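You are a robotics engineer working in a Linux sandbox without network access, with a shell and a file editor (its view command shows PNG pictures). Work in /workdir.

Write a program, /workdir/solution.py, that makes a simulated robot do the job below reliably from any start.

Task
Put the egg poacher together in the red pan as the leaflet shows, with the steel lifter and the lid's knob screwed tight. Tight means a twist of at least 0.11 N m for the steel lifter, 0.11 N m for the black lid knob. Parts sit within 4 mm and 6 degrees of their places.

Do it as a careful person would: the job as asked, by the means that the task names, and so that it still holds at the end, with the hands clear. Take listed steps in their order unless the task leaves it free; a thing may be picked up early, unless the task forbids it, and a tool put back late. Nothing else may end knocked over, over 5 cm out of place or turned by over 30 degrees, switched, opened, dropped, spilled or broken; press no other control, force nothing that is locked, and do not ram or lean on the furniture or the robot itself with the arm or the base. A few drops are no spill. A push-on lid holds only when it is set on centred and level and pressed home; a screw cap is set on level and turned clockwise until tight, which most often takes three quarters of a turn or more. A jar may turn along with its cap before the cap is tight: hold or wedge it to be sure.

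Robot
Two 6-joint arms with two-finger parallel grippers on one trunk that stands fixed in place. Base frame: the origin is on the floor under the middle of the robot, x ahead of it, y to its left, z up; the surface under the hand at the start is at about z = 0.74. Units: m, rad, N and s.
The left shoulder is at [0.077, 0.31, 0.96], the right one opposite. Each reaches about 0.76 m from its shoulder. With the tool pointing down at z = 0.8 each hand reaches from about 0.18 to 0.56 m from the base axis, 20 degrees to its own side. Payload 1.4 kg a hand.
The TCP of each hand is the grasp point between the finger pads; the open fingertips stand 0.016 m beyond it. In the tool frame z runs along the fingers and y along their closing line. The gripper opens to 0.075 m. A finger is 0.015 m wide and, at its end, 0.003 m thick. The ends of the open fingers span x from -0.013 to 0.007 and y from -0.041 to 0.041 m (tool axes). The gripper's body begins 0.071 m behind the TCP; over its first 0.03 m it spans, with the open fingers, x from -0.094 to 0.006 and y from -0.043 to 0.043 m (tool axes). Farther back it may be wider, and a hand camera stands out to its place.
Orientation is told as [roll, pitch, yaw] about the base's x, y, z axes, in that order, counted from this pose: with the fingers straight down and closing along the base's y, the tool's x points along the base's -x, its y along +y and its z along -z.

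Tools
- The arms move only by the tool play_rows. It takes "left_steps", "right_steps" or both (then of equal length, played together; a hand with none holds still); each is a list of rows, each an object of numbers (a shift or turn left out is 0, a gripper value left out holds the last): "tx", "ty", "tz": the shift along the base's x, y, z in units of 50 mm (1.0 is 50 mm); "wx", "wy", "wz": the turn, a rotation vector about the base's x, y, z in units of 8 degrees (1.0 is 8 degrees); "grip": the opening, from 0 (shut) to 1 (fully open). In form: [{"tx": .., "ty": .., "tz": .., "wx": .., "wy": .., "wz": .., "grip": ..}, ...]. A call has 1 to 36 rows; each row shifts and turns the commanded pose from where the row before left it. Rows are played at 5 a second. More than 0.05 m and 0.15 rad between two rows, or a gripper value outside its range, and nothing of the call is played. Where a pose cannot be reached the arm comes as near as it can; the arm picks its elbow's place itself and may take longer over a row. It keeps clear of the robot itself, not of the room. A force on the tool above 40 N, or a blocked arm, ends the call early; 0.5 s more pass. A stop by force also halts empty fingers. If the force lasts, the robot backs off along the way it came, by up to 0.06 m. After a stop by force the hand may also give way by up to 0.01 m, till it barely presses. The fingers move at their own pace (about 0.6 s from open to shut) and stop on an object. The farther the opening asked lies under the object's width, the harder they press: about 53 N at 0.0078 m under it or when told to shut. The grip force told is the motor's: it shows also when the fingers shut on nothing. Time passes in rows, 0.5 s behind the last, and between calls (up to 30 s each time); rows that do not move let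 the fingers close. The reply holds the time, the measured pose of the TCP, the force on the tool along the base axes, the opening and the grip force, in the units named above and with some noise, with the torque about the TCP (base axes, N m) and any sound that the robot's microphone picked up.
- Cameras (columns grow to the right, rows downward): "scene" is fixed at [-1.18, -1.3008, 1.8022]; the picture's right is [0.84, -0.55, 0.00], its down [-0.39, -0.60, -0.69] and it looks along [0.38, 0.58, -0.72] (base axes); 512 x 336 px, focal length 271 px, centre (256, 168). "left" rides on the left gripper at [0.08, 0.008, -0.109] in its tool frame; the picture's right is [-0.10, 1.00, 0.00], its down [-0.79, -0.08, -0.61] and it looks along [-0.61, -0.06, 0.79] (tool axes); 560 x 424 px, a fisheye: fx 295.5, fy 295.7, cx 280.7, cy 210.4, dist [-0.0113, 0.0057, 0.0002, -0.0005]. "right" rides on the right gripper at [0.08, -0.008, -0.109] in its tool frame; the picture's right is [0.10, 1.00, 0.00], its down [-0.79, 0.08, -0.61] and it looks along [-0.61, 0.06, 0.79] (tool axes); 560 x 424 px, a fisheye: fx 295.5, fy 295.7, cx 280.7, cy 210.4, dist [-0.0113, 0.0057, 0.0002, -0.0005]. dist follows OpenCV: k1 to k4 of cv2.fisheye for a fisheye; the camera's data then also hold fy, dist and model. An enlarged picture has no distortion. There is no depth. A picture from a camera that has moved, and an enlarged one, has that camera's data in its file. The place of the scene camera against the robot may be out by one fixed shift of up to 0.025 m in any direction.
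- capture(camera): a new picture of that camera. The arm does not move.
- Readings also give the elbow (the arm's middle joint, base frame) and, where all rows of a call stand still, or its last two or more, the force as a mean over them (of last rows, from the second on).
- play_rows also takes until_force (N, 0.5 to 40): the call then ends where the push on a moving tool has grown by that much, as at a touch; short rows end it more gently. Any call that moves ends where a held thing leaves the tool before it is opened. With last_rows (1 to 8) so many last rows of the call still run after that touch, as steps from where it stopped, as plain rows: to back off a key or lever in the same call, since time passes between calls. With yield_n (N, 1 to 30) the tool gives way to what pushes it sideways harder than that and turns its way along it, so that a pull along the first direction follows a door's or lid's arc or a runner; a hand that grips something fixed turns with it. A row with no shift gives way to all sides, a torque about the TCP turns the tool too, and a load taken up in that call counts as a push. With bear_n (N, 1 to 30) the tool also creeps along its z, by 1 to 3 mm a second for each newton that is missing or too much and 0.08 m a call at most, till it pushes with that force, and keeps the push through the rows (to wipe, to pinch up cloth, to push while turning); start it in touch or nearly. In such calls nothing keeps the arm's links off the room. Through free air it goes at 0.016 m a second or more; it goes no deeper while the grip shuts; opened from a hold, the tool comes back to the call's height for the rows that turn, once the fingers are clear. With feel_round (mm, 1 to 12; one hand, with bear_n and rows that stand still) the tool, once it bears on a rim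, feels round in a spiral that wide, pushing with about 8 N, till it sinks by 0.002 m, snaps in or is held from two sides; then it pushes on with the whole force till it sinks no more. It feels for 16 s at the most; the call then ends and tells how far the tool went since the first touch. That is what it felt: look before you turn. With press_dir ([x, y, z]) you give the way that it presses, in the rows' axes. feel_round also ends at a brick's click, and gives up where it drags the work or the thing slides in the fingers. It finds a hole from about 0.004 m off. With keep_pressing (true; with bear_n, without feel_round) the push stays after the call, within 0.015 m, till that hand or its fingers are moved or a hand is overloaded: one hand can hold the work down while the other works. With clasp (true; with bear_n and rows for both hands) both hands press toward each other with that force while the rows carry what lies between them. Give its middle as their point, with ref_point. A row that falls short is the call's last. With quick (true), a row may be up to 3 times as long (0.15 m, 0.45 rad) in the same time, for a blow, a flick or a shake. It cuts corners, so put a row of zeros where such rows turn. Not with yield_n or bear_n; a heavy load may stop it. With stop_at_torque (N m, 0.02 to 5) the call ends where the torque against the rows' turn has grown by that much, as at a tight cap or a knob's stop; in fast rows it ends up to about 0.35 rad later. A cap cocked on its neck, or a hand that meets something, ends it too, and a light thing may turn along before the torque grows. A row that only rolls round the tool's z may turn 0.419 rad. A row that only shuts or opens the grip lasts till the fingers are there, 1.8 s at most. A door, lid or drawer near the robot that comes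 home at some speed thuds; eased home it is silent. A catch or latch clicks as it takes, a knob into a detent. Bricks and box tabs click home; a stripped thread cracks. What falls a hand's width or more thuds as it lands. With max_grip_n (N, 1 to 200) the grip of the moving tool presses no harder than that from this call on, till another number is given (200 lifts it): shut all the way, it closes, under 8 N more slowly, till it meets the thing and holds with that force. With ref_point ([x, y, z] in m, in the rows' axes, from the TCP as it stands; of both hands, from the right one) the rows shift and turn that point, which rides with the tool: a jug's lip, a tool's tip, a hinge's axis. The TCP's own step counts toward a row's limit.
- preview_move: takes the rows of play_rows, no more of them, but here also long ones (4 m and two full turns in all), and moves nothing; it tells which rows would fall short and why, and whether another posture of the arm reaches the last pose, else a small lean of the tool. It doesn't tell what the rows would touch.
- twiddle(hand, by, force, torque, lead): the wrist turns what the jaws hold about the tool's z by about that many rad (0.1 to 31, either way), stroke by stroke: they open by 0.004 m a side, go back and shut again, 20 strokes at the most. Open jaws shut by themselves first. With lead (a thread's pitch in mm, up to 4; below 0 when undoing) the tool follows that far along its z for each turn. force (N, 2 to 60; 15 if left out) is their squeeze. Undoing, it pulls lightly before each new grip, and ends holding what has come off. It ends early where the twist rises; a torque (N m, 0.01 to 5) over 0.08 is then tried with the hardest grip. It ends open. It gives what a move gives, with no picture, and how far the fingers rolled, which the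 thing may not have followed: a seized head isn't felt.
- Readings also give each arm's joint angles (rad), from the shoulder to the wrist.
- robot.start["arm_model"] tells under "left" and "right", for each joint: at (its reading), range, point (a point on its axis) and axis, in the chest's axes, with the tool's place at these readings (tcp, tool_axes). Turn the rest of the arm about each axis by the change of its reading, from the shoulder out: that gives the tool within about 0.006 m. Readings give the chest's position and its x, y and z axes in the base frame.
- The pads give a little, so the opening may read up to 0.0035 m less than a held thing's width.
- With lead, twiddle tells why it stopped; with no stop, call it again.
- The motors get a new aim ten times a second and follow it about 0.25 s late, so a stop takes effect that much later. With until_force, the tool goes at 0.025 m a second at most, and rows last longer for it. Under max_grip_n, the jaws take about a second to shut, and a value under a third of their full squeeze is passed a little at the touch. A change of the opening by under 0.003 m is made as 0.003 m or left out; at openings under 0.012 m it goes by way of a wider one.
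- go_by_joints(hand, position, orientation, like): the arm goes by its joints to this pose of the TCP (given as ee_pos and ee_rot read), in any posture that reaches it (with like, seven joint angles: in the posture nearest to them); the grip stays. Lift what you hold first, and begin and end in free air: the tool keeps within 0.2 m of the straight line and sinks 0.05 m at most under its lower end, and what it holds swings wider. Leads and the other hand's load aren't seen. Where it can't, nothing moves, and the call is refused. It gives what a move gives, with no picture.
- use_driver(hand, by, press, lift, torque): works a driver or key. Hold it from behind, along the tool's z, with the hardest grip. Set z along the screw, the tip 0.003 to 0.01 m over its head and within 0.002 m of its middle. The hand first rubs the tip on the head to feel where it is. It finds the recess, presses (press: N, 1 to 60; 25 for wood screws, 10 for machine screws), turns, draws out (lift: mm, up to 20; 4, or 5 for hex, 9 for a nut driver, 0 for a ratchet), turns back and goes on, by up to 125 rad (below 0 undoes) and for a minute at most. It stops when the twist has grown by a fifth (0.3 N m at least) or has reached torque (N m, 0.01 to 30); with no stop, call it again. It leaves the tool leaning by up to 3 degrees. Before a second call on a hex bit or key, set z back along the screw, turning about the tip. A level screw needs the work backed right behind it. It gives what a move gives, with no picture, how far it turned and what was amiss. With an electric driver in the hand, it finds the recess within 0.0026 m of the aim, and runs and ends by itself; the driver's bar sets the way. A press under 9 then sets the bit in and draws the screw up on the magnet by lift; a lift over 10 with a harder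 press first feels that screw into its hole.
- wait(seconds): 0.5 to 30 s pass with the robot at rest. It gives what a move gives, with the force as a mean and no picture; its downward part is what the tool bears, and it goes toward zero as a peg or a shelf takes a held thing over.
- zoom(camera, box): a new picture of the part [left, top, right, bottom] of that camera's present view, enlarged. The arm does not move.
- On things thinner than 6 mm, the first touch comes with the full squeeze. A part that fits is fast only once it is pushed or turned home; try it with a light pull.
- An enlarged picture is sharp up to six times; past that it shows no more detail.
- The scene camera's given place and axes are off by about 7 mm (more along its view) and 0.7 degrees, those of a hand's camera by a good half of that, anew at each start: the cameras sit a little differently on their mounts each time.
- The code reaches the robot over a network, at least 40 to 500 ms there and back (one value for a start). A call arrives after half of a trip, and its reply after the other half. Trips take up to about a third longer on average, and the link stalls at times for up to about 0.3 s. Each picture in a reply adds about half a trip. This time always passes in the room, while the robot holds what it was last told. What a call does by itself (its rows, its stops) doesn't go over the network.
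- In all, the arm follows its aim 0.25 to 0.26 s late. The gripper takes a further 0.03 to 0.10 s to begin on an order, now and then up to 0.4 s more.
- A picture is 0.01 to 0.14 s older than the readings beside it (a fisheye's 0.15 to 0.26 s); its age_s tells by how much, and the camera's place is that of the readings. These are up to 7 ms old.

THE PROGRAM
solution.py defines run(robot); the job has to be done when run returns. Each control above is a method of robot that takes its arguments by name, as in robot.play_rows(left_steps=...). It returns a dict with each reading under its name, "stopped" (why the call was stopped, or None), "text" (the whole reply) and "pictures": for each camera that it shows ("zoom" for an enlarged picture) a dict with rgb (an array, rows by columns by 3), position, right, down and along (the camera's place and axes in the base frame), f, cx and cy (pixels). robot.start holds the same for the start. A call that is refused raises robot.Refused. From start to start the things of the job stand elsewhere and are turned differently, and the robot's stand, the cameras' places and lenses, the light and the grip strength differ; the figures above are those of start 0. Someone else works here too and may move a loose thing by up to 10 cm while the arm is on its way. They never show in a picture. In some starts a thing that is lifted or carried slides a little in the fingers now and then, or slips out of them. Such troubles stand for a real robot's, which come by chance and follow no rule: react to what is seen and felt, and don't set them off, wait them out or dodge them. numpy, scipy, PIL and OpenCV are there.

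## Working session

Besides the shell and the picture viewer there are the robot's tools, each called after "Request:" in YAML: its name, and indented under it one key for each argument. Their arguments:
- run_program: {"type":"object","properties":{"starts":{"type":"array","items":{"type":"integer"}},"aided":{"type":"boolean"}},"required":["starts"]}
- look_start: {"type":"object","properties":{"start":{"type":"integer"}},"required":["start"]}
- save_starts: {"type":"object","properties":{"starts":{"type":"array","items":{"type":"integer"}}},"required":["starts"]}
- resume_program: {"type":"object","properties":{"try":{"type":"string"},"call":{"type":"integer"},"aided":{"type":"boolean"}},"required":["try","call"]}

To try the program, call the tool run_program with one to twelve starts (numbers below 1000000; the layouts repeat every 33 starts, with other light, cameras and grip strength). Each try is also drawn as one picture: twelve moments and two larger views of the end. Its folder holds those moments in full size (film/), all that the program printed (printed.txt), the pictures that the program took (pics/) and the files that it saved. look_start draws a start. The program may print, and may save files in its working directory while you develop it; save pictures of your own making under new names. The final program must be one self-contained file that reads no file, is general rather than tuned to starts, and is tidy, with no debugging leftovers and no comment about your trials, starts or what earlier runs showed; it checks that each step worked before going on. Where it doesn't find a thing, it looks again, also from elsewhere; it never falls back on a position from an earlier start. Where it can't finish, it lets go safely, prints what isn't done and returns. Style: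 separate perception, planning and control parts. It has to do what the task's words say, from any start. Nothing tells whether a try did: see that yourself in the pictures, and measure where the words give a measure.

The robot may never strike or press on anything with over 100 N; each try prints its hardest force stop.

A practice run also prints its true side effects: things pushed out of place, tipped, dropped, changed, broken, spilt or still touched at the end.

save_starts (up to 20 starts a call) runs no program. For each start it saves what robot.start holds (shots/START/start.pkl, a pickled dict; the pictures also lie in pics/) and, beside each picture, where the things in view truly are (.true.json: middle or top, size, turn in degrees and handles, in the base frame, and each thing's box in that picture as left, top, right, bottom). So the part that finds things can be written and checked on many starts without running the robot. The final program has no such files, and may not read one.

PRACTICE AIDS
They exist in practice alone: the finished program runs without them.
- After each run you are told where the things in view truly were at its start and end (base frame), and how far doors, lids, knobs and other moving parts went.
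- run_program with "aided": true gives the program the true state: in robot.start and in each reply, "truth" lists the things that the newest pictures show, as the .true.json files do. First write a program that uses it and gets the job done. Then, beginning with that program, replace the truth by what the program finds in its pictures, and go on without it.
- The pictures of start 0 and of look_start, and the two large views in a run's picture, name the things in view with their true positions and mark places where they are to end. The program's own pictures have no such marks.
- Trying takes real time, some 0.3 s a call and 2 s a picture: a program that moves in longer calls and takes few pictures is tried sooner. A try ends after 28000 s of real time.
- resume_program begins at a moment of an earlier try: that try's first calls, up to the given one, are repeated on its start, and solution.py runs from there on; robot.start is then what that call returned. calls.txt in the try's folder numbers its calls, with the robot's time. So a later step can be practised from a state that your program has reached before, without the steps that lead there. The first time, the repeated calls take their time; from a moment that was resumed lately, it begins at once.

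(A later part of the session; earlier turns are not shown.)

```bash
cd /workdir && cat src/a_geometry.py src/b_parts.py src/b_shapes.py
```

```text
"""Assembles the egg poacher: plate, lifter, four cups, lid and knob, in the leaflet's order.

The file has four parts: geometry (arms and parts), perception, planning and control,
followed by the job that ties them together. Lengths are in metres and angles in radians,
unless a name or a comment says otherwise. A pose is a 4 x 4 matrix in the base frame; most
functions also take arrays of poses.
"""
import contextlib
import functools
import itertools
from dataclasses import dataclass, field

import cv2
import numpy as np
from scipy import fft, ndimage, sparse
from scipy.spatial.transform import Rotation


class Mishap(Exception):
    """A step went otherwise than planned."""


# ======================================================================================
# Geometry
# ======================================================================================

MM = 1e-3
DEG = np.pi / 180
X, Y, Z = np.eye(3)
SIDES = ("left", "right")
TABLE_Z = 0.74


def shift(vectors):
    vectors = np.asarray(vectors, float)
    poses = np.tile(np.eye(4), vectors.shape[:-1] + (1, 1))
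    poses[..., :3, 3] = vectors
    return poses


def rotate(vectors):
    """The turns given by rotation vectors."""
    poses = shift(np.zeros(np.shape(vectors)))
    matrices = Rotation.from_rotvec(np.reshape(vectors, (-1, 3))).as_matrix()
    poses[..., :3, :3] = matrices.reshape(poses.shape[:-2] + (3, 3))
    return poses


def spin(axis, angles):
    return rotate(np.multiply.outer(angles, axis))


def raised(pose, heights):
    return shift(np.multiply.outer(heights, Z)) @ pose


def levelled(pose):
    return shift(place_of(pose)) @ spin(Z, yaw_of(pose))


def place_of(pose):
    return pose[..., :3, 3]


def axis_of(pose):
    return pose[..., :3, 2]


def inverse(pose):
    return np.linalg.inv(pose)


def transform(pose, points):
    return points @ np.swapaxes(pose[..., :3, :3], -1, -2) + pose[..., None, :3, 3]


def nudged(pose, step):
    """The pose shifted by step[:3] and turned about its own origin by step[3:]."""
    centre = place_of(pose)
    return shift(centre + step[..., :3]) @ rotate(step[..., 3:]) @ shift(-centre) @ pose


def difference(pose, reference):
    """The step that takes the reference to the pose."""
    turn = pose[..., :3, :3] @ np.swapaxes(reference[..., :3, :3], -1, -2)
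    vectors = Rotation.from_matrix(turn.reshape(-1, 3, 3)).as_rotvec().reshape(turn.shape[:-1])
    return np.concatenate([place_of(pose) - place_of(reference), vectors], -1)


def length(vectors):
    return np.linalg.norm(vectors, axis=-1)


def unit(vectors):
    return vectors / (length(vectors)[..., None] + 1e-12)


def wrap(angle, period=2 * np.pi):
    return (angle + period / 2) % period - period / 2


def heading(vector):
    return np.arctan2(vector[..., 1], vector[..., 0])


def yaw_of(pose):
    return heading(pose[..., :3, 0])


def tilt(pose):
    return np.arccos(np.clip(pose[..., 2, 2], -1, 1))


def apart(a, b):
    """The level distance between two poses."""
    return length(a[..., :2, 3] - b[..., :2, 3])


def around(count):
    return np.arange(count) * 2 * np.pi / count


def circle(angles):
    return np.stack([np.cos(angles), np.sin(angles), np.zeros_like(angles)], -1)


def lattice(*axes):
    """All combinations of the values, one to a row."""
    return np.stack(np.meshgrid(*axes, indexing="ij"), -1).reshape(-1, len(axes)).astype(float)


# ---- The arms ------------------------------------------------------------------------

TOOL_DOWN = np.diag([-1.0, 1.0, -1.0, 1.0])
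ARM_BASE = {"left": np.array([0.06, 0.3, 0.96]), "right": np.array([0.06, -0.3, 0.96])}
SHOULDER, UPPER_ARM, FOREARM, WRIST = 0.02, 0.264, np.array([-0.06, 0, 0.245]), 0.074
TCP_FROM_WRIST = np.array([0.044, 0, 0.1664])
JOINT_LOW = np.array([-2.583, -1.535, 0.45, -1.535, -1.535, -2.059])
JOINT_HIGH = np.array([2.583, 2.059, 2.88, 1.535, 1.535, 2.059])
ELBOW_STRAIGHT = np.arctan2(-FOREARM[0], FOREARM[2])
STIFFNESS = np.array([80, 80, 80, 20, 10, 10])  # of the joints, in N m a radian
FULL_OPENING = 0.075
PAD = np.array([0.3, 0, 11]) * MM  # the middle of the fingers' ends, in the tool frame


def tool_pose(pad, yaw=0.0, pitch=0.0):
    """The hand with its pads at a point, leant from straight down so that it points toward the yaw."""
    return shift(pad) @ spin(Z, yaw) @ spin(-Y, pitch) @ TOOL_DOWN @ shift(-PAD)


def forward(side, q):
    offsets = (ARM_BASE[side], SHOULDER * X, UPPER_ARM * Z, FOREARM, WRIST * Z, 0 * Z)
    pose = np.eye(4)
    for k, (offset, axis) in enumerate(zip(offsets, (Z, Y, Y, Y, X, Z))):
        pose = pose @ shift(offset) @ spin(axis, q[..., k])
    return pose @ shift(TCP_FROM_WRIST)


def joints_for(side, pose, elbow_range=(ELBOW_STRAIGHT, np.pi + ELBOW_STRAIGHT)):
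    """The elbow-up joint angles of a tool pose; the tool falls short rather than leave the elbow's range."""
    wrist = place_of(pose) - pose[..., :3, :3] @ TCP_FROM_WRIST - ARM_BASE[side]
    swing = heading(wrist)
    cos, sin = np.cos(swing)[..., None], np.sin(swing)[..., None]
    ahead = cos * pose[..., 0, :3] + sin * pose[..., 1, :3]
    across = cos * pose[..., 1, :3] - sin * pose[..., 0, :3]
    lean = -np.arcsin(np.clip(across[..., 2], -1, 1))
    pitch = np.arctan2(ahead[..., 2], pose[..., 2, 2]) % (2 * np.pi)
    roll = np.arctan2(across[..., 0], across[..., 1])
    out = length(wrist[..., :2]) - SHOULDER - WRIST * np.sin(pitch)
    rise = wrist[..., 2] - WRIST * np.cos(pitch)
    forearm = length(FOREARM)
    cosine = (out ** 2 + rise ** 2 - UPPER_ARM ** 2 - forearm ** 2) / (2 * UPPER_ARM * forearm)
    bend = np.clip(np.arccos(np.clip(cosine, -1, 1)), *np.subtract(elbow_range, ELBOW_STRAIGHT))
    shoulder = np.arctan2(out, rise) - np.arctan2(forearm * np.sin(bend), UPPER_ARM + forearm * np.cos(bend))
    elbow = bend + ELBOW_STRAIGHT
    return np.stack([swing, shoulder, elbow, pitch - shoulder - elbow, lean, roll], -1)


def give(side, q, force):
    """How far the soft joints have to be sent past q for the pads to exert a force there."""
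    poses = forward(side, q[..., None, :] + np.r_[np.zeros((1, 6)), 1e-6 * np.eye(6)])
    work = place_of(poses @ shift(PAD)) @ force
    return (work[..., 1:] - work[..., :1]) / 1e-6 / STIFFNESS


def leeway(q):
    """How far the joints stand from their nearest limit; below zero, the pose is out of reach."""
    return np.minimum(q - JOINT_LOW, JOINT_HIGH - q).min(-1)


class ArmModel:
    """Relates one arm's readings to where its hand and its camera truly are.

    The errors are six joint offsets, a step of the camera on its mount, and the rise, roll
    and pitch of the arm's base.
    """

    USUAL = np.array([0, 0.7, 0, 0, 0, 0, 0, 0, 0, 0, 0, 0, 0, 0, -0.7]) * DEG
    SPREAD = np.r_[np.array([2, 0.6, 0.7, 2, 2, 2]) * DEG, [5 * MM] * 3, [0.4 * DEG] * 3,
                   1 * MM, 0.15 * DEG, 0.3 * DEG]
    SAG = np.array([0, 0, 0, 0.018, 0, 0])  # how far the wrist droops under the hand held level

    def __init__(self, side, given_mount, errors=USUAL):
        self.side, self.given_mount, self.errors = side, given_mount, errors
        self.mount = nudged(given_mount, errors[6:12])
        base = shift(ARM_BASE[side])
        self.base = nudged(base, np.r_[0, 0, errors[12:], 0]) @ inverse(base)

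    def _bias(self, q):
        return self.errors[:6] + self.SAG * np.sin(q[..., 1:4].sum(-1, keepdims=True))

    def tool(self, q):
        """The true tool pose at the read joint angles q."""
        return self.base @ forward(self.side, q + self._bias(q))

    def joints(self, pose, *elbow_range):
        """The read joint angles that put the tool at a true pose."""
        q = joints_for(self.side, inverse(self.base) @ pose, *elbow_range)
        return q - self._bias(q - self.errors[:6])

    def nearest_joints(self, pose, least_elbow):
        """Joint angles within their ranges that bring the tool near a pose."""
        q = self.joints(pose, (least_elbow, JOINT_HIGH[2] - 0.06))
        return np.clip(q, JOINT_LOW + 0.02, JOINT_HIGH - 0.02)


# ---- The hand ------------------------------------------------------------------------

# A finger's sections along the tool's z, in mm: z, its two edges in x, and its thickness.
FINGER = np.array([(16, 7.7, -7.3, 1.8), (-9, 7.7, -24, 6), (-40, 7.7, -46, 18),
                   (-55, 7.7, -92, 25), (-71, 7.7, -94, 25)])


def hand_hulls(opening):
    """Convex bodies that cover what the hand's own camera sees of it, in the tool frame."""
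    hulls = [lattice((-94, -40, 9), (-45, 0, 45), (-64, -100)) * MM,
             lattice((-72, -40, -12), (-32, 0, 32), (-90, -170)) * MM]
    for sign, k in itertools.product((1, -1), range(len(FINGER) - 1)):
        corners = [lattice((near, far), (0, thick), (z,)) for z, near, far, thick in FINGER[k:k + 2]]
        hulls.append((np.vstack(corners) * MM + [0, opening / 2, 0]) * [1, sign, 1])
    return hulls


# ---- Shapes, all given in mm ---------------------------------------------------------

SHARP, ROUND, UNSEEN = 2, 1, 0  # how a corner of a profile shows in a picture


def spaced(a, b, spacing):
    """Evenly spaced points between a and b."""
    count = max(1, round(length(b - a) / spacing))
    return a + (np.arange(count)[:, None] + 0.5) / count * (b - a)


class Lathe:
    """A solid of revolution about z; its profile of (r, z, kind) runs counterclockwise."""

    def __init__(self, profile, spacing, pose=np.eye(4)):
        self.pose, self.spacing = pose, spacing * MM
        self.corners, self.kinds = np.array(profile)[:, :2] * MM, np.array(profile)[:, 2]
        self.normals = unit(np.diff(self.corners, axis=0))[:, ::-1] * [1, -1]
        self.levels = (self.normals * self.corners[1:]).sum(1)
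        rings = [(k, a) for k, (r, _) in enumerate(self.corners) if self.kinds[k] != UNSEEN
                 for a in around(int(max(12, 2 * np.pi * r / self.spacing)))]
        self.ring, self.ring_angle = np.array([k for k, _ in rings], int), np.array([a for _, a in rings])

    def edges(self, eye):
        """The creases and the silhouette for an eye: points and the directions of the edges there."""
        outward = circle(self.ring_angle)
        points = [outward * self.corners[self.ring, :1] + Z * self.corners[self.ring, 1:]]
        facing = np.c_[outward @ eye, np.full(len(outward), eye[2])] @ self.normals.T > self.levels
        before, after = (facing[np.arange(len(facing)), np.clip(self.ring - k, 0, len(self.levels) - 1)] for k in (1, 0))
        shown = (before != after) | (self.kinds[self.ring] == SHARP) & before
        points, tangents = [points[0][shown]], [np.cross(Z, outward[shown])]
        for k, (normal, level) in enumerate(zip(self.normals, self.levels)):
            reach = normal[0] * length(eye[:2])
            if reach > abs(level - normal[1] * eye[2]) and length(self.corners[k + 1] - self.corners[k]) > 2 * MM:
                for side in circle(heading(eye) + np.array([-1, 1]) * np.arccos((level - normal[1] * eye[2]) / reach)):
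                    a, b = self.corners[k:k + 2] @ np.array([side, Z])
                    points.append(spaced(a, b, self.spacing))
                    tangents.append(np.tile(unit(b - a), (len(points[-1]), 1)))
        return np.vstack(points), np.vstack(tangents)

    def hides(self, points, eye):
        """Whether the solid stands between each point and the eye."""
        ray, (across, up) = unit(eye - points), self.normals.T
        rest, slope = self.levels - up * points[:, 2:], up * ray[:, 2:]
        a = across ** 2 * (ray[:, :2] ** 2).sum(1, keepdims=True) - slope ** 2 + 1e-12
        b = across ** 2 * (ray[:, :2] * points[:, :2]).sum(1, keepdims=True) + rest * slope
        c = across ** 2 * (points[:, :2] ** 2).sum(1, keepdims=True) - rest ** 2
        distance = (np.multiply.outer([-1, 1], np.sqrt(np.maximum(b * b - a * c, 0))) - b) / a
        hit = points[:, None] + distance[..., None] * ray[:, None]
        hit = np.stack([length(hit[..., :2]), hit[..., 2]], -1)
        on_face = length(hit - self.corners[1:]) + length(hit - self.corners[:-1]) \
            < length(np.diff(self.corners, axis=0)) + 1e-6
        return (on_face & (distance > 1.5 * MM)).any((0, 2))

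    def surface(self, spacing):
        profile = np.vstack([np.r_[[a], spaced(a, b, spacing)] for a, b in zip(self.corners, self.corners[1:])])
        return np.vstack([r * circle(around(int(2 * np.pi * r / spacing) + 3)) + z * Z for r, z in profile])


class Block:
    """A box between two corners; its edges are left out so far from their ends."""

    def __init__(self, low, high, spacing, rounding=0.0, pose=np.eye(4)):
        self.low, self.high, self.pose = np.array(low) * MM, np.array(high) * MM, pose
        corners = lattice(*zip(self.low, self.high))
        lines = [(a, b, unit(b - a) * rounding * MM) for a, b in itertools.combinations(corners, 2)
                 if (a != b).sum() == 1 and length(b - a) > 2 * rounding * MM]
        points = [spaced(a + inset, b - inset, spacing * MM) for a, b, inset in lines]
        self.points = np.vstack(points)
        self.tangents = np.repeat([unit(b - a) for a, b, _ in lines], [len(p) for p in points], axis=0)

    def edges(self, eye):
        return self.points, self.tangents

    def hides(self, points, eye):
        ray = unit(eye - points) + 1e-9
        bounds = np.array([self.low - points, self.high - points]) / ray
        return bounds.max(0).min(1) > np.maximum(bounds.min(0).max(1), 0) + 0.5 * MM

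    def surface(self, spacing):
        axes = [np.linspace(a, b, int((b - a) / spacing) + 2) for a, b in zip(self.low, self.high)]
        return np.vstack([lattice(*[axis[[0, -1]] if i == k else axis for i, axis in enumerate(axes)])
                          for k in range(3)])


def rod(a, b, radius, spacing):
    a, b = np.array(a) * MM, np.array(b) * MM
    pose = shift(a) @ spin(Z, heading(b - a)) @ spin(Y, np.pi / 2)
    return Lathe([(0, 0, UNSEEN), (radius, 0, UNSEEN), (radius, length(b - a) / MM, UNSEEN)], spacing, pose)


class Shape:
    """A thing's shape as a set of solids. Its origin is the middle of its underside.

    Its marks are the solids that show how it is turned about z. It looks the same after a turn
    by its period (0 for any turn), and can lie at rest with the given tilts. Its sheets have no
    edges of their own, and its glass hides nothing.
    """

    def __init__(self, name, solids, marks=(), period=0, tilts=(0,), weight=0.0, sheets=(), glass=()):
        self.name, self.solids, self.marks = name, [*solids, *marks], marks
        self.sheets, self.glass, self.weight = sheets, glass, weight
        self.period, self.tilts = period * DEG, np.array(tilts) * DEG
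        rough = self.surface(6 * MM)
        self.middle = (rough.max(0) + rough.min(0)) / 2
        self.radius = length(rough - self.middle).max()
        self.large = self.radius > 0.06

    def cloud(self):
        return self.surface(1.4 * MM)

    def sparse(self):
        return self.surface(self.radius / 12)

    def resting(self, spot, turn):
        """The pose with a given turn whose middle is over a spot and whose lowest point is as high as that."""
        centred = turn @ shift(-self.middle)
        return shift(spot - transform(centred, self.sparse)[..., 2:].min(-2) * Z) @ centred

    def centre(self, pose):
        return place_of(pose @ shift(self.middle))

    def surface(self, spacing):
        solids = (*self.solids, *self.sheets, *self.glass)
        return np.vstack([transform(solid.pose, solid.surface(spacing)) for solid in solids])

    def may_hide(self, pose, centre, radius, eye):
        """Whether the thing comes near the eye's line of sight to a ball."""
        ray, own = centre - eye, self.centre(pose) - eye
        return length(own - np.clip(own @ ray / (ray @ ray), 0, 1) * ray) < self.radius + radius

    def hides(self, pose, points, eye, own=False):
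        hidden = np.zeros(len(points), bool)
        for solid in self.solids if own else (*self.solids, *self.sheets):
            local = transform(inverse(pose @ solid.pose), np.r_[points, [eye]])
            hidden |= solid.hides(local[:-1], local[-1])
        return hidden

    def outline(self, pose, eye, marks_only=False):
        """The edges that an eye sees of the thing at a pose: points and directions."""
        points, tangents = [], []
        for solid in self.marks if marks_only else self.solids:
            whole = pose @ solid.pose
            own_points, own_tangents = solid.edges(transform(inverse(whole), eye[None])[0])
            points.append(transform(whole, own_points))
            tangents.append(own_tangents @ whole[:3, :3].T)
        points, tangents = np.vstack(points), np.vstack(tangents)
        shown = ~self.hides(pose, points, eye, own=True)
        return points[shown], tangents[shown]


def stud(foot, top):
    return Lathe([(3, foot, ROUND), (3, top - 1, ROUND), (2.2, top, ROUND), (0, top, UNSEEN)], 2.5)


def pan_handle(end):
    bars = (((97, 30), (113, 30)), ((122, 19), (122, -19)), ((97, -30), (113, -30)))
    return [rod((end * a[0], a[1], 54.7), (end * b[0], b[1], 54.7), 4.8, 4) for a, b in bars]


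LEDGE, RIM, PLATE_TOP, FLANGE, LID_LIP, LID_TOP = np.array([40, 67.5, 1.6, 27, 6.5, 29]) * MM
HOLES = circle(around(4) + np.pi / 4) * 50.1 * MM

PAN = Shape("pan", [
    Lathe([(0, 0, UNSEEN), (80.7, 1, ROUND), (82.7, 3, ROUND), (82.7, 36.6, UNSEEN), (92.3, 36.6, ROUND),
           (96, 66.5, SHARP), (95.5, 67.5, UNSEEN), (91.5, 67.5, SHARP), (89.8, 39.5, UNSEEN),
           (80.2, 39.5, SHARP), (80.2, 2.4, UNSEEN), (0, 2.4, UNSEEN)], 9)],
    marks=pan_handle(1) + pan_handle(-1), period=180)
HANDLES = np.array([(122, 0, 59), (-122, 0, 59)]) * MM
PLATE = Shape("cup plate", [
    Lathe([(82, 0, UNSEEN), (88.6, 0, ROUND), (88.6, 1.6, SHARP), (82, 1.6, UNSEEN)], 8), stud(1.6, 16)],
    marks=[Lathe([(34, 1.6, UNSEEN), (29, 1.6, SHARP), (29, 0, ROUND), (34, 0, UNSEEN)], 6, shift(hole))
           for hole in HOLES],
    period=90, weight=1.5, sheets=[Lathe([(82, 1.6, UNSEEN), (0, 1.6, UNSEEN)], 8)])
PLATE.cloud = PLATE.cloud[length(PLATE.cloud[:, None, :2] - HOLES[:, :2]).min(1) > 28.9 * MM]
LIFTER = Shape("steel lifter", [
    Lathe([(0, 3, UNSEEN), (3.2, 3, UNSEEN), (3.2, 0, SHARP), (8.4, 0, SHARP), (9, 0.6, ROUND), (9, 15.5, SHARP),
           (12, 19, SHARP), (12, 32, ROUND), (11.4, 33.4, ROUND), (10, 34, ROUND), (0, 34, UNSEEN)], 2)],
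    tilts=(0, 90, 180))
CUP_RIM = [(29, 27, UNSEEN), (32.5, 27, ROUND), (32.5, 29, SHARP), (26.4, 29, SHARP), (25.9, 27, UNSEEN)]
CUP = Shape("cup", [
    Lathe([(0, 0, UNSEEN), (20.1, 0, ROUND), (22.1, 2, ROUND), *CUP_RIM[:-1], (20, 2, UNSEEN), (0, 2, UNSEEN)], 4)],
    marks=[Block((27.6, -7.8, 29), (30.5, 7.8, 45.6), 1.6, 1.6)], period=360, tilts=(0, 68, 20, 165))
LID = Shape("glass lid", [
    Lathe([(85, 0, UNSEEN), (88, 0, ROUND), (88, 6.5, UNSEEN), (97, 6.5, ROUND), (97, 9.4, SHARP),
           (85.3, 11, SHARP), (85, 0, UNSEEN)], 8),
    Lathe([(0, 27, UNSEEN), (16.1, 27, UNSEEN), (16.1, 29, SHARP), (0, 29, UNSEEN)], 3), stud(29, 43.4)],
    weight=3.3, glass=[Lathe([(85, 11, UNSEEN), (55, 21.5, UNSEEN), (16, 27, UNSEEN)], 8)])
KNOB = Shape("lid knob", [
    Lathe([(0, 0, UNSEEN), (11.3, 0, ROUND), (11.9, 0.6, ROUND), (11.9, 21.7, UNSEEN), (19.5, 21.7, ROUND),
           (20, 22.2, ROUND), (20, 31.4, ROUND), (19.2, 33.2, ROUND), (17.4, 34, ROUND), (0, 34, UNSEEN)], 2.5)],
    tilts=(0, 90, 70, 180))
SCREWS = (LIFTER, KNOB)
BOARD = Shape("board", [Block((-150, -150, 0), (150, 150, 10), 12, 20)], period=90)
LEAFLET = Shape("leaflet", [Block((0, -210, 0), (1, 210, 300), 12, pose=spin(Y, 30 * DEG))], period=360)
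```

```bash
cd /workdir && cat src/c_view.py dev.py e/full.py sm.sh lg.sh
```

```text
# ======================================================================================
# Perception
# ======================================================================================

def sample(image, uv):
    """Bilinear samples of an image at an array of pixel positions."""
    flat = np.asarray(uv, np.float32).reshape(-1, 2)
    padded = np.zeros((len(flat) // 1024 * 1024 + 1024, 2), np.float32)
    padded[:len(flat)] = flat
    values = cv2.remap(image, padded.reshape(-1, 1024, 2), None, cv2.INTER_LINEAR)
    return values.reshape(len(padded), -1)[:len(flat)].reshape(np.shape(uv)[:-1] + image.shape[2:])


def blur(image, sigma):
    return cv2.GaussianBlur(image, (0, 0), sigma)


def squared_slopes(image):
    """The gradient of a picture's logarithm as a complex number (down, right), squared."""
    soft = np.log(blur(image, 0.8) + 20)
    return ((cv2.Sobel(soft, -1, 0, 1) + 1j * cv2.Sobel(soft, -1, 1, 0)) ** 2).mean(-1)


def edginess(image, _=None, faint=0.3):
    """Near one on an edge that is more than faint, with twice the angle of its normal as the phase."""
    squares = squared_slopes(image)
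    return squares / (abs(squares) + faint ** 2)


def given_pose(picture):
    axes = np.array([picture["right"], picture["down"], picture["along"]]).T
    return shift(picture["position"]) @ rotate(Rotation.from_matrix(axes).as_rotvec())


class View:
    """A hand camera's picture, with the true pose of the camera and what the hand hides."""

    def __init__(self, picture, model, opening):
        self.picture, self.side, self.opening = picture, model.side, opening
        self.rgb = picture["rgb"].astype(np.float32)
        self.f = picture["f"]
        self.focal = np.array([picture["f"], picture.get("fy", picture["f"])])
        self.centre = np.array([picture["cx"], picture["cy"]])
        self.lens = picture["dist"] if picture.get("model") == "fisheye" else None
        read_tool = given_pose(picture) @ inverse(model.given_mount)
        self.q = joints_for(self.side, read_tool)
        self.place(model)

    def place(self, model, pose=None):
        self.pose = model.tool(self.q) @ model.mount if pose is None else pose
        self.tool = self.pose @ inverse(model.mount)
        self.eye = self.pose[:3, 3]
        self.free = self._free_mask()

    def edges(self):
        scale = min(1, 450 / self.f)
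        edges = edginess(cv2.resize(self.rgb, None, fx=scale, fy=scale, interpolation=cv2.INTER_AREA), faint=0.13)
        edges = blur(np.dstack([edges.real, edges.imag]), scale * self.f / 300)
        return cv2.resize(edges, self.free.shape[::-1]) * self.free[..., None]

    def discount(self, things):
        """Takes the outlines of known things out of the picture's edges."""
        for thing in things:
            points, tangents = thing.shape.outline(thing.pose, self.eye)
            dashes = self.project(points[:, None] + np.array([[-5 * MM], [5 * MM]]) * tangents[:, None])
            cv2.polylines(self.edges, np.int32(np.rint(dashes)), False, (0, 0), 4)

    def _bend(self, angle):
        return 1 + np.polyval(np.r_[self.lens[::-1], 0], angle ** 2)

    def project(self, points, pose=None):
        pose = self.pose if pose is None else pose
        local = (points - pose[:3, 3]) @ pose[:3, :3]
        if self.lens is None:
            scale = 1 / np.maximum(local[..., 2], 1e-4)
        else:
            radius = np.hypot(local[..., 0], local[..., 1]) + 1e-12
            angle = np.arctan2(radius, local[..., 2])
            scale = angle * self._bend(angle) / radius
        return self.centre + self.focal * local[..., :2] * scale[..., None]

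    def local_rays(self, uv):
        xy = (uv - self.centre) / self.focal
        if self.lens is None:
            return unit(np.concatenate([xy, np.ones_like(xy[..., :1])], -1))
        bent = angle = np.linalg.norm(xy, axis=-1, keepdims=True)
        for _ in range(4):
            angle = bent / self._bend(angle)
        return np.concatenate([unit(xy) * np.sin(angle), np.cos(angle)], -1)

    def on_level(self, uv, z):
        """Where the rays through these pixels meet the level z."""
        rays = self.local_rays(np.asarray(uv, float)) @ self.pose[:3, :3].T
        return self.eye + rays * (z - self.eye[2]) / np.minimum(rays[..., 2:], -1e-3)

    def edge_pixels(self, points, tangents, pose=None):
        """Where an outline's points fall in the picture, and its normals there."""
        uv = self.project(points, pose)
        along = unit(self.project(points + 1e-4 * tangents, pose) - uv)
        return uv, along[..., ::-1] * [-1, 1]

    def hide(self, mask, points):
        """Clears the picture of a convex body in a mask."""
        hull = cv2.convexHull(np.int32(np.clip(self.project(points), -3000, 3000)))
        cv2.fillConvexPoly(mask, hull, 0)

    def _free_mask(self):
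        mask = np.ones(self.rgb.shape[:2], np.uint8)
        for hull in hand_hulls(self.opening):
            self.hide(mask, transform(self.tool, hull))
        if self.lens is not None:
            rows, columns = np.indices(mask.shape)
            mask[np.hypot(columns - self.centre[0], rows - self.centre[1]) > 1.04 * self.f] = 0
        size = 2 * int(max(2, self.f / 250)) + 1
        return cv2.erode(mask, np.ones((size, size)), borderValue=0).astype(np.float32)

    def sees(self, points):
        return sample(self.free, self.project(points)) > 0.99


def level_grid(step, x_range, y_range):
    """The points of a map on the floor, with x along its rows and y along its columns."""
    x, y = np.meshgrid(np.arange(*x_range, step), np.arange(*y_range, step), indexing="ij")
    return np.stack([x, y, np.zeros_like(x)], -1)


def top_view(view, grid, hiders=()):
    """The picture laid onto a level grid, and where it is valid."""
    uv, free = view.project(grid), view.free.copy()
    for thing in hiders:
        view.hide(free, transform(thing.pose, thing.shape.sparse))
    return sample(view.rgb, uv), (sample(free, uv) > 0.99) & (length(grid - view.eye) < 0.55)


def erode(mask, size):
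    return cv2.erode(mask.astype(np.uint8), np.ones((size, size))) > 0


def dilate(mask, size):
    return ~erode(~mask, size)


def reddish(image, _=None):
    red, green, blue = np.moveaxis(blur(image, 1.2), -1, 0)
    return (red > 1.5 * green) & (green < 1.5 * blue) & (blue < 1.8 * green)


def yellowish(image, _=None):
    red, green, blue = np.moveaxis(blur(image, 1.2), -1, 0)
    return (green > 1.7 * blue) & (red > 0.9 * green) & (red < 1.55 * green)


def wooden(image, _=None):
    red, green, blue = np.moveaxis(blur(image, 1.2), -1, 0)
    return (red > 1.15 * blue + 4) & (red < 1.45 * green) & (green < 1.65 * blue)


def balance(views):
    """Takes the colour cast out of one camera's pictures of the table, by their two main tints: wood and grey."""
    grid = level_grid(8 * MM, (0.0, 0.9), (-0.8, 0.8)) + TABLE_Z * Z
    logs = np.log(np.vstack([image[valid] for image, valid in (top_view(view, grid) for view in views)]) + 1)
    tints = logs - logs[:, 1:2]
    between = tints.mean(0)
    for _ in range(6):
        warm = (tints - between) @ (1, 0, -1) > 0
        between = (np.median(tints[warm], 0) + np.median(tints[~warm], 0)) / 2
    for view in views:
        view.rgb *= (1.08, 1, 0.89) / np.exp(between)


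def strongest_edges(profile, offsets):
    """The offset and height of the peak in each row of edge strengths."""
    best = np.clip(profile.argmax(1), 1, len(offsets) - 2)
    before, peak, after = (profile[np.arange(len(best)), best + k] for k in (-1, 0, 1))
    fraction = 0.5 * (after - before) / np.maximum(2 * peak - before - after, 1e-9)
    return offsets[best] + np.clip(fraction, -1, 1) * (offsets[1] - offsets[0]), peak


def best_of(scored, count):
    return [item for _, item in sorted(scored, key=lambda entry: -entry[0])[:count]]


def jacobian(function, x, step=1e-5):
    value = function(x)
    return np.stack([(function(x + step * e) - value) / step for e in np.eye(len(x))], -1)


# ---- Calibration: the readings are some degrees off, anew at each start ---------------

def finger_edges(views, model):
    """Finds the open fingers' outline in the mean of one camera's pictures.

    Returns the outline's points in the tool frame, their pixels and the normals there.
    """
    half = 500 * views[0].opening
    lines = (((-8.7, 0, 14), (-35.05, 0, -25)), ((7.7, 5.3, -6), (7.7, 1.73, 14)),
             ((7.7, 17.8, -40), (7.7, 6.16, -12)))
    points, tangents = [], []
    for sign, (a, b) in itertools.product((1, -1), lines):
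        a, b = ((np.array(p) + [0, half, 0]) * [1, sign, 1] * MM for p in (a, b))
        points += list(np.linspace(a, b, 14)[1:-1])
        tangents += [unit(b - a) * sign] * 12
    points, tangents, view = np.array(points), np.array(tangents), views[0]
    grey = np.mean([v.rgb for v in views], axis=(0, 3))
    soft = blur(np.log(grey + 10), 1.5)
    _, normals = view.edge_pixels(points, tangents, model.mount)
    steps, best = np.arange(-16, 17), []
    for z in steps:
        uv = view.project(points - lattice(steps, steps, [z])[:, None] * MM, model.mount)
        contrast = np.clip(sample(soft, uv + 2 * normals) - sample(soft, uv - 2 * normals), -0.3, 0.3).mean(1)
        best.append((contrast.max(), uv[contrast.argmax()].copy()))
    uv = best_of(best, 1)[0]
    offsets = np.arange(-4, 4.1, 0.5)
    line = uv[:, None] + offsets[:, None] * normals[:, None]
    sharp = blur(grey, 0.8)
    rise = sample(sharp, line + normals[:, None]) - sample(sharp, line - normals[:, None])
    return points, uv + strongest_edges(rise, offsets)[0][:, None] * normals, normals


def grain_features(view):
    """SIFT features of the table's wood grain: their places, descriptors and rays."""
    step = 1.25 * MM
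    grid = level_grid(step, (0.14, 0.9), view.eye[1] + np.array([-0.45, 0.45])) + TABLE_Z * Z
    image, valid = top_view(view, grid)
    mask = erode(valid & wooden(image), 7)
    grey, weight = image.mean(-1), mask.astype(np.float32)
    grain = blur(grey, 0.7) * (blur(weight, 8) + 1e-6) / (blur(grey * weight, 8) + 1e-3) - 1
    grain = np.clip(128 + 700 * grain * weight, 0, 255).astype(np.uint8)
    sift = cv2.SIFT_create(1500, contrastThreshold=0.01)
    found = {k.pt: k for k in sift.detect(grain, erode(mask, 5).astype(np.uint8))}
    keys, descriptors = sift.compute(grain, [cv2.KeyPoint(*k.pt, k.size, 0) for k in found.values()])
    places = grid[0, 0] + np.array([(k.pt[1], k.pt[0], 0) for k in keys]).reshape(-1, 3) * step
    return places[:, :2], descriptors, view.local_rays(view.project(places))


def grain_matches(views):
    """Spots of the table seen in two pictures: the pictures' numbers and the two rays."""
    features, numbers, rays = [grain_features(v) for v in views], [], []
    for i, j in itertools.combinations(range(len(views)), 2):
        (xy_i, sift_i, rays_i), (xy_j, sift_j, rays_j) = features[i], features[j]
        if min(len(xy_i), len(xy_j)) < 20:
            continue
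        pairs = np.array([(a.queryIdx, a.trainIdx) for a, b in cv2.BFMatcher().knnMatch(sift_i, sift_j, 2)
                          if a.distance < 0.8 * b.distance], int).reshape(-1, 2)
        pairs = pairs[np.linalg.norm(xy_i[pairs[:, 0]] - xy_j[pairs[:, 1]], axis=1) < 0.12]
        if len(pairs) < 12:
            continue
        _, agree = cv2.findHomography(xy_i[pairs[:, 0]], xy_j[pairs[:, 1]], cv2.RANSAC, 1.5 * MM)
        pairs = pairs[agree[:, 0] > 0]
        if len(pairs) >= 12:
            for a, b in pairs[::1 + len(pairs) // 80]:
                numbers.append((i, j))
                rays.append((rays_i[a], rays_j[b]))
    return np.array(numbers, int).reshape(-1, 2), np.array(rays).reshape(-1, 2, 3)


def calibrate(views, models):
    """Fits each arm's joint offsets and camera mount, and each picture's pose.

    The wood grain has to agree between all pictures, and the fingers have to lie where the
    camera sees them. Returns the new arm models and the median misfit on the table.
    """
    numbers, rays = grain_matches(views)
    own = {s: [i for i, v in enumerate(views) if v.side == s] for s in SIDES}
    fingers = {s: finger_edges([views[i] for i in own[s]], models[s]) for s in SIDES}
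    play = np.repeat([0.6 * MM, 0.1 * DEG], 3)
    poses, joints = np.array([v.pose for v in views]), np.array([v.q for v in views])
    errors, count = np.array([models[s].errors for s in SIDES]), len(views)
    size = 6 * count + errors.size

    def spots(step):
        moved = nudged(poses, step)[numbers]
        world = np.einsum("nkij,nkj->nki", moved[..., :3, :3], rays)
        return moved[..., :2, 3] + world[..., :2] * (TABLE_Z - moved[..., 2:3, 3]) / world[..., 2:]

    def arm_misfit(side, error):
        model = ArmModel(side, models[side].given_mount, error)
        points, uv, normals = fingers[side]
        outline = ((views[own[side][0]].project(points, model.mount) - uv) * normals).sum(1)
        cameras = difference(poses[own[side]], model.tool(joints[own[side]]) @ model.mount)
        return np.r_[(cameras / play).ravel(), (error - model.USUAL) / model.SPREAD, outline / 0.3]

    for tolerance in np.geomspace(40 * MM, 0.8 * MM, 14).tolist() + [0.8 * MM] * 4:
        gaps = -np.diff(spots(np.zeros(6)), axis=1)[:, 0]
        weight = 1 / (1.5 * MM) / np.sqrt(1 + (gaps ** 2).sum(1) / tolerance ** 2)
        slopes = jacobian(spots, np.zeros(6)) * np.array([1, -1])[:, None, None] * weight[:, None, None, None]
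        rows = np.broadcast_to(2 * np.arange(len(gaps))[:, None, None, None] + np.arange(2)[:, None], slopes.shape)
        columns = np.broadcast_to(6 * numbers[:, :, None, None] + np.arange(6), slopes.shape)
        table = sparse.csr_matrix((slopes.ravel(), (rows.ravel(), columns.ravel())), (gaps.size, size))
        normal, pull = (table.T @ table).toarray(), table.T @ (gaps * weight[:, None]).ravel()
        for k, side in enumerate(SIDES):
            misfit = arm_misfit(side, errors[k])
            block = np.zeros((len(misfit), size))
            block[:, 6 * count + 15 * k:][:, :15] = jacobian(lambda e: arm_misfit(side, e), errors[k])
            for row, i in enumerate(own[side]):
                block[6 * row:6 * row + 6, 6 * i:6 * i + 6] = np.diag(1 / play)
            trust, edge = np.ones(len(misfit)), slice(-len(fingers[side][0]), None)
            trust[edge] /= 1 + (misfit[edge] * 0.5 * MM / tolerance) ** 2
            normal, pull = normal + block.T * trust @ block, pull + block.T * trust @ misfit
        step = -np.linalg.solve(normal, pull)
        poses = nudged(poses, step[:6 * count].reshape(-1, 6))
        errors = errors + step[6 * count:].reshape(2, -1)
    fitted = {s: ArmModel(s, models[s].given_mount, e) for s, e in zip(SIDES, errors)}
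    for view, pose in zip(views, poses):
        view.place(fitted[view.side], pose)
    return fitted, np.median(np.linalg.norm(gaps, axis=1)) if len(gaps) > 200 else np.inf


# ---- dev
import pickle,builtins,time,base64,zlib,traceback
np.set_printoptions(precision=2,suppress=True,linewidth=170)
_f=open("log.txt","w")
def print(*a): builtins.print(*a,file=_f,flush=True)
LOG=[]
def save(): pickle.dump(LOG,open('log.pkl','wb'))
D=np.radians
U6=np.repeat([MM,DEG],3)
def truth(reply):
    t=reply.get('truth',[]); t=t['things'] if isinstance(t,dict) else t
    o={}
    for x in t: o.setdefault(x['name'],[]).append(x)
    return o
def show(h,tag='',pose=None):
    print(tag,'t',h.reply['time'],place_of(h.pose).round(4).tolist(),'' if pose is None else difference(h.pose,pose)/U6,'F',h.reading('ft_force'),'M',h.reading('moment'),h.opening,h.reading('grip_force'),h.reply['stopped'])
def unpack(s): return pickle.loads(zlib.decompress(base64.b64decode(s)))
CALLS=[0]; LAST={}; JOB=[None]
class Proxy:
    def __init__(s,r): s._r=r
    def __getattr__(s,k):
        a=getattr(s._r,k)
        if k not in ('play_rows','capture','zoom','wait'): return a
        def f(**kw):
            CALLS[0]+=1; r=a(**kw)
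            if 'time' in r: LAST['t']=r['time']
            if r.get('truth') and k!='play_rows': LAST['truth']=truth(r); LAST.setdefault('all',{}).update({k:v for k,v in truth(r).items() if k!='poaching cup' or len(v)==4})
            if r.get('stopped') and 'torque grew' not in r['stopped']: print(T(),'STOPPED',r['stopped'][:200])
            x=[l for l in r.get('text','').split('\n') if re.search('sound|heard|thud|click|crack|out of reach',l)]
            if x: print('   TEXT',str(x)[:250])
            return r
        return f
import re
NAMES={'pan':'red poacher pan','cup':'poaching cup','lid knob':'black lid knob'}
def true_of(thing,pose):
    c=thing.shape.centre(pose); xs=LAST.get('truth',{}).get(NAMES.get(thing.shape.name,thing.shape.name),[])
    if not xs: return ''
    x=min(xs,key=lambda x:length(c-x['centre']))
    return 'true %s y%.0f t%.0f err %s'%(x['centre'],x['yaw'],x['tilt'],((c-x['centre'])/MM).round(1))
def brief(t): return 'None' if t.pose is None else '%s y%.0f t%.0f'%(t.centre.round(3).tolist(),yaw_of(t.pose)/DEG,tilt(t.pose)/DEG)
def keep(view,tag,items=(),**k):
    p=dict(view.picture); p['rgb']=cv2.imencode('.jpg',p['rgb'],[1,97,cv2.IMWRITE_JPEG_SAMPLING_FACTOR,cv2.IMWRITE_JPEG_SAMPLING_FACTOR_444])[1]
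    LOG.append(dict(tag=tag,pic=p,side=view.side,opening=view.opening,pose=view.pose,items=list(items),**k)); return len(LOG)-1
def snap(W): return [t.pose for t in W.things]
def wrapm(cls,name,after=None,before=None):
    f=getattr(cls,name)
    def g(s,*a,**k):
        if before: before(s,*a,**k)
        r=f(s,*a,**k)
        if after: after(s,r,*a,**k)
        return r
    setattr(cls,name,g)
def T(): return '[%d %.0fs]'%(CALLS[0],LAST.get('t',0))
def _measure(W,r,thing,view,spread):
    n=keep(view,'fit '+thing.shape.name,[(thing.shape.name,r[0])],world=snap(W),thing=W.things.index(thing),spread=spread,truth=LAST.get('truth'))
    print('    #%d'%n,'held' if spread is HELD else 'fit',thing.shape.name,'s%.2f'%r[1],'LOOSE %.2f'%LAST['s']*int(r[1]!=LAST['s']),'moved',(difference(r[0],thing.pose)/U6).round(1),'y%.1f t%.1f'%(yaw_of(r[0])/DEG,tilt(r[0])/DEG),true_of(thing,r[0]))
wrapm(World,'measure',_measure)
def _fit(W,r,thing,views,spread,pose=None):
    LAST['s']=r[1]
    if len(views)!=1: print('    refit',thing.shape.name,len(views),round(r[1],2))
    elif views[0].lens is not None: print('    watch',thing.shape.name,round(r[1],2))
wrapm(World,'fit',_fit)
def _refind(W,r,thing,close):
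    n=keep(close,'refind',[(thing.shape.name,thing.pose)],world=snap(W),thing=W.things.index(thing),truth=LAST.get('truth'))
    print('    #%d refind'%n,thing.shape.name,'s%.2f'%r,brief(thing),true_of(thing,thing.pose))
wrapm(World,'refind',_refind)
wrapm(World,'doubted',lambda W,r,v,*b:keep(v,'wide',[(t.shape.name,t.pose) for t in W.known() if t.shape is not LEAFLET],world=snap(W)))
wrapm(World,'search',lambda W,r,t,*a:print('  search',t.shape.name,'s%.2f'%r,brief(t),len(t.candidates),'cpu %.0f'%time.process_time()))
def _views(W,views,*a):
    n=len(LOG)
    for v in views: keep(v,'survey' if not any(e['tag']=='mapped' for e in LOG) else 'resurvey',group=n)
    LOG.append(dict(tag='cal',models={s:(m.given_mount,m.errors) for s,m in JOB[0].models.items()})); LOG.append(dict(tag='mapped',world=snap(W),state=state(JOB[0]),truth=dict(LAST.get('all',{})))); save()
wrapm(World,'map_all',before=_views); wrapm(World,'update',before=_views)
def ginfo(shape,grip,g): return 'grip%d pitch %.0f'%(GRIPS[shape].index(grip),np.arctan2(-g[2,0],-g[2,2])/DEG)
wrapm(Planner,'placing',lambda P,r,side,grip,held,*a:print('  placing','goal' if r[0] in P.goals else 'stop','fall'*(r[0].fall>0),place_of(r[0].pose).round(3).tolist(),'tilt %.0f'%(tilt(r[0].pose)/DEG),'q',P.rater.models[side].joints(r[1])))
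wrapm(Job,'pick_up',lambda J,r,P:print('  picked',J.load.hand.side,ginfo(P.shape,J.load.grip,inverse(J.load.held)),'w',J.load.hand.opening,'F',J.load.hand.reading('ft_force'),'q',J.load.hand.q),lambda J,P:print(T(),'PICK',P.shape.name,brief(P.thing),'cost %.1f'%P.grasp()[0]))
wrapm(Job,'look_at',lambda J,r,t:print('  look_at',t.shape.name,r.side,place_of(r.pose).round(3).tolist(),'q',r.q))
wrapm(Hand,'drag',lambda h,r,p:print('  DRAGGED',(difference(h.pose,p)/U6).round(1),'F',h.force))
wrapm(Job,'let_go',before=lambda J:print('  LET GO'))
wrapm(Hand,'approach',lambda h,r,poses,**k:print('    approached',(difference(h.pose,poses[-1])/U6).round(1),'F',h.force.round(1)))
wrapm(Hand,'touch_down',lambda h,r,p:print('    down %.1f'%(r/MM),(difference(h.pose,p)/U6).round(1),'F',h.force.round(1)))
wrapm(Job,'misfit',lambda J,r,h,t,p:print('  MISFIT',t.shape.name,(r/U6).round(1)))
def _follow(h,r,path,*a,**k):
    if 'stop_at_torque' in k: print('    stroke',r,'yaw %.0f -> %.0f'%(yaw_of(h.model.tool(path[0]))/DEG,yaw_of(h.pose)/DEG),'F',h.reading('ft_force'),'Mz',h.reading('moment')[2],'w',h.opening)
wrapm(Hand,'follow',_follow)
def state(J):
    W=J.world; i=W.things.index
    return dict(models={s:(m.given_mount,m.errors) for s,m in J.models.items()},poses=snap(W),former=[t.former for t in W.things],asm={i(t):p for t,p in W.assembly.items()},maps=[np.packbits(m) for m in (W.table,W.cloth,W.rack)],active=J.active and J.active.side,lens={s:{k:v for k,v in h.lens.picture.items() if k!='rgb'} for s,h in J.hands.items()},
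        flags=(J.calibrated,J.squared,J.cups_checked,[i(t) for t in J.tight],J.mishaps),load=J.load and (J.load.hand.side,i(J.load.thing),GRIPS[J.load.thing.shape].index(J.load.grip),J.load.held))
STEP=[0]
class Until(BaseException): pass
_take=Job.take_step
def take_step(J):
    if STEP[0]>=globals().get('UNTIL',99) or not J.mishaps and J.to_do()[0][0] in globals().get('STOP_AT',()): raise Until()
    if J.calibrated: LOG.append(dict(tag='state',state=dict(state(J),step=STEP[0],call=CALLS[0])))
    print(T(),'STEP',STEP[0],J.to_do()[0][0],'m%d'%J.mishaps,'cpu %.0f'%time.process_time(),'mem %d'%(resource.getrusage(0).ru_maxrss/1024)); save(); STEP[0]+=1
    try: _take(J)
    except Mishap: raise
    except Exception: print('EXC',traceback.format_exc()); raise
Job.take_step=take_step
import resource
_Job=Job
def Job(robot):
    if 'STATE' in globals():
        S=STATE; STEP[0]=S['step']; CALLS[0]=S['call']
        for s in SIDES: robot.start.setdefault('pictures',{})[s]=dict(S['lens'][s],rgb=np.zeros((424,560,3),np.uint8))
    J=JOB[0]=_Job(robot); W=J.world
    if 'STATE' in globals():
        for s,h in J.hands.items(): h.model=ArmModel(s,*S['models'][s])
        for t,p,f in zip(W.things,S['poses'],S.get('former',[None]*12)): t.pose=p; t.former=f
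        W.assembly={W.things[k]:p for k,p in S['asm'].items()}; J.active=J.hands.get(S['active'])
        W.table,W.cloth,W.rack=(np.unpackbits(m)[:W.table.size].reshape(W.table.shape)>0 for m in S['maps'])
        J.calibrated,J.squared,J.cups_checked,tight,J.mishaps=S.get('flags') or (True,S['step']>3,False,[11]*(S['step']>2),0); J.tight={W.things[k] for k in tight}
        if S.get('load'): s,k,g,held=S['load']; J.load=Load(J.hands[s],GRIPS[W.things[k].shape][g],W.things[k],held)
        LOG.append(dict(tag='cal',models=S['models'])); LOG.append(dict(tag='mapped',world=snap(W)))
    return J
_run=run
def run(robot):
    try: _run(Proxy(robot))
    except Until: pass
    except Exception: print('EXC',traceback.format_exc())
    print(T(),'END cpu %.0f'%time.process_time(),'mem %d'%(resource.getrusage(0).ru_maxrss/1024)); save()
#!/bin/bash
# sm.sh run... : only what is out of the ordinary
for r in "$@"; do echo "== $r"; ./lg.sh $r | awk '
/STEP/{step=$0; if ($0 !~ / m0 /) print; next}
/Mishap|STOPPED|EXC|END|DRAG|LOOSE|TEXT|Not done|LET GO|Error|File /{print; next}
/PICK/{n++; next}
/placing/{p=p substr($2,1,1); next}
/ down /{if ($2>2||$2<-2.5) print; next}
/MISFIT/{s=$0; sub(/.*\[/,"",s); sub(/\]/,"",s); split(s,a," "); if (a[1]^2+a[2]^2>6.5 || a[4]^2+a[5]^2+a[6]^2>8) print; next}
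/(fit|held|refind) .* s0\.[0-4]/{if ($0 !~ /refit/) print; next}
END{print "places", p}' | cut -c1-140; done
#!/bin/bash
# lg.sh run [from-step] : compact log
sed -E 's/ true \[[^]]*\]//; s/  +/ /g; s/\[ /[/g' runs/$1/log.txt | awk -v s="$2" 'BEGIN{p=(s=="")} $0~("STEP " s " "){p=1} p' | cut -c1-${3:-170}
```

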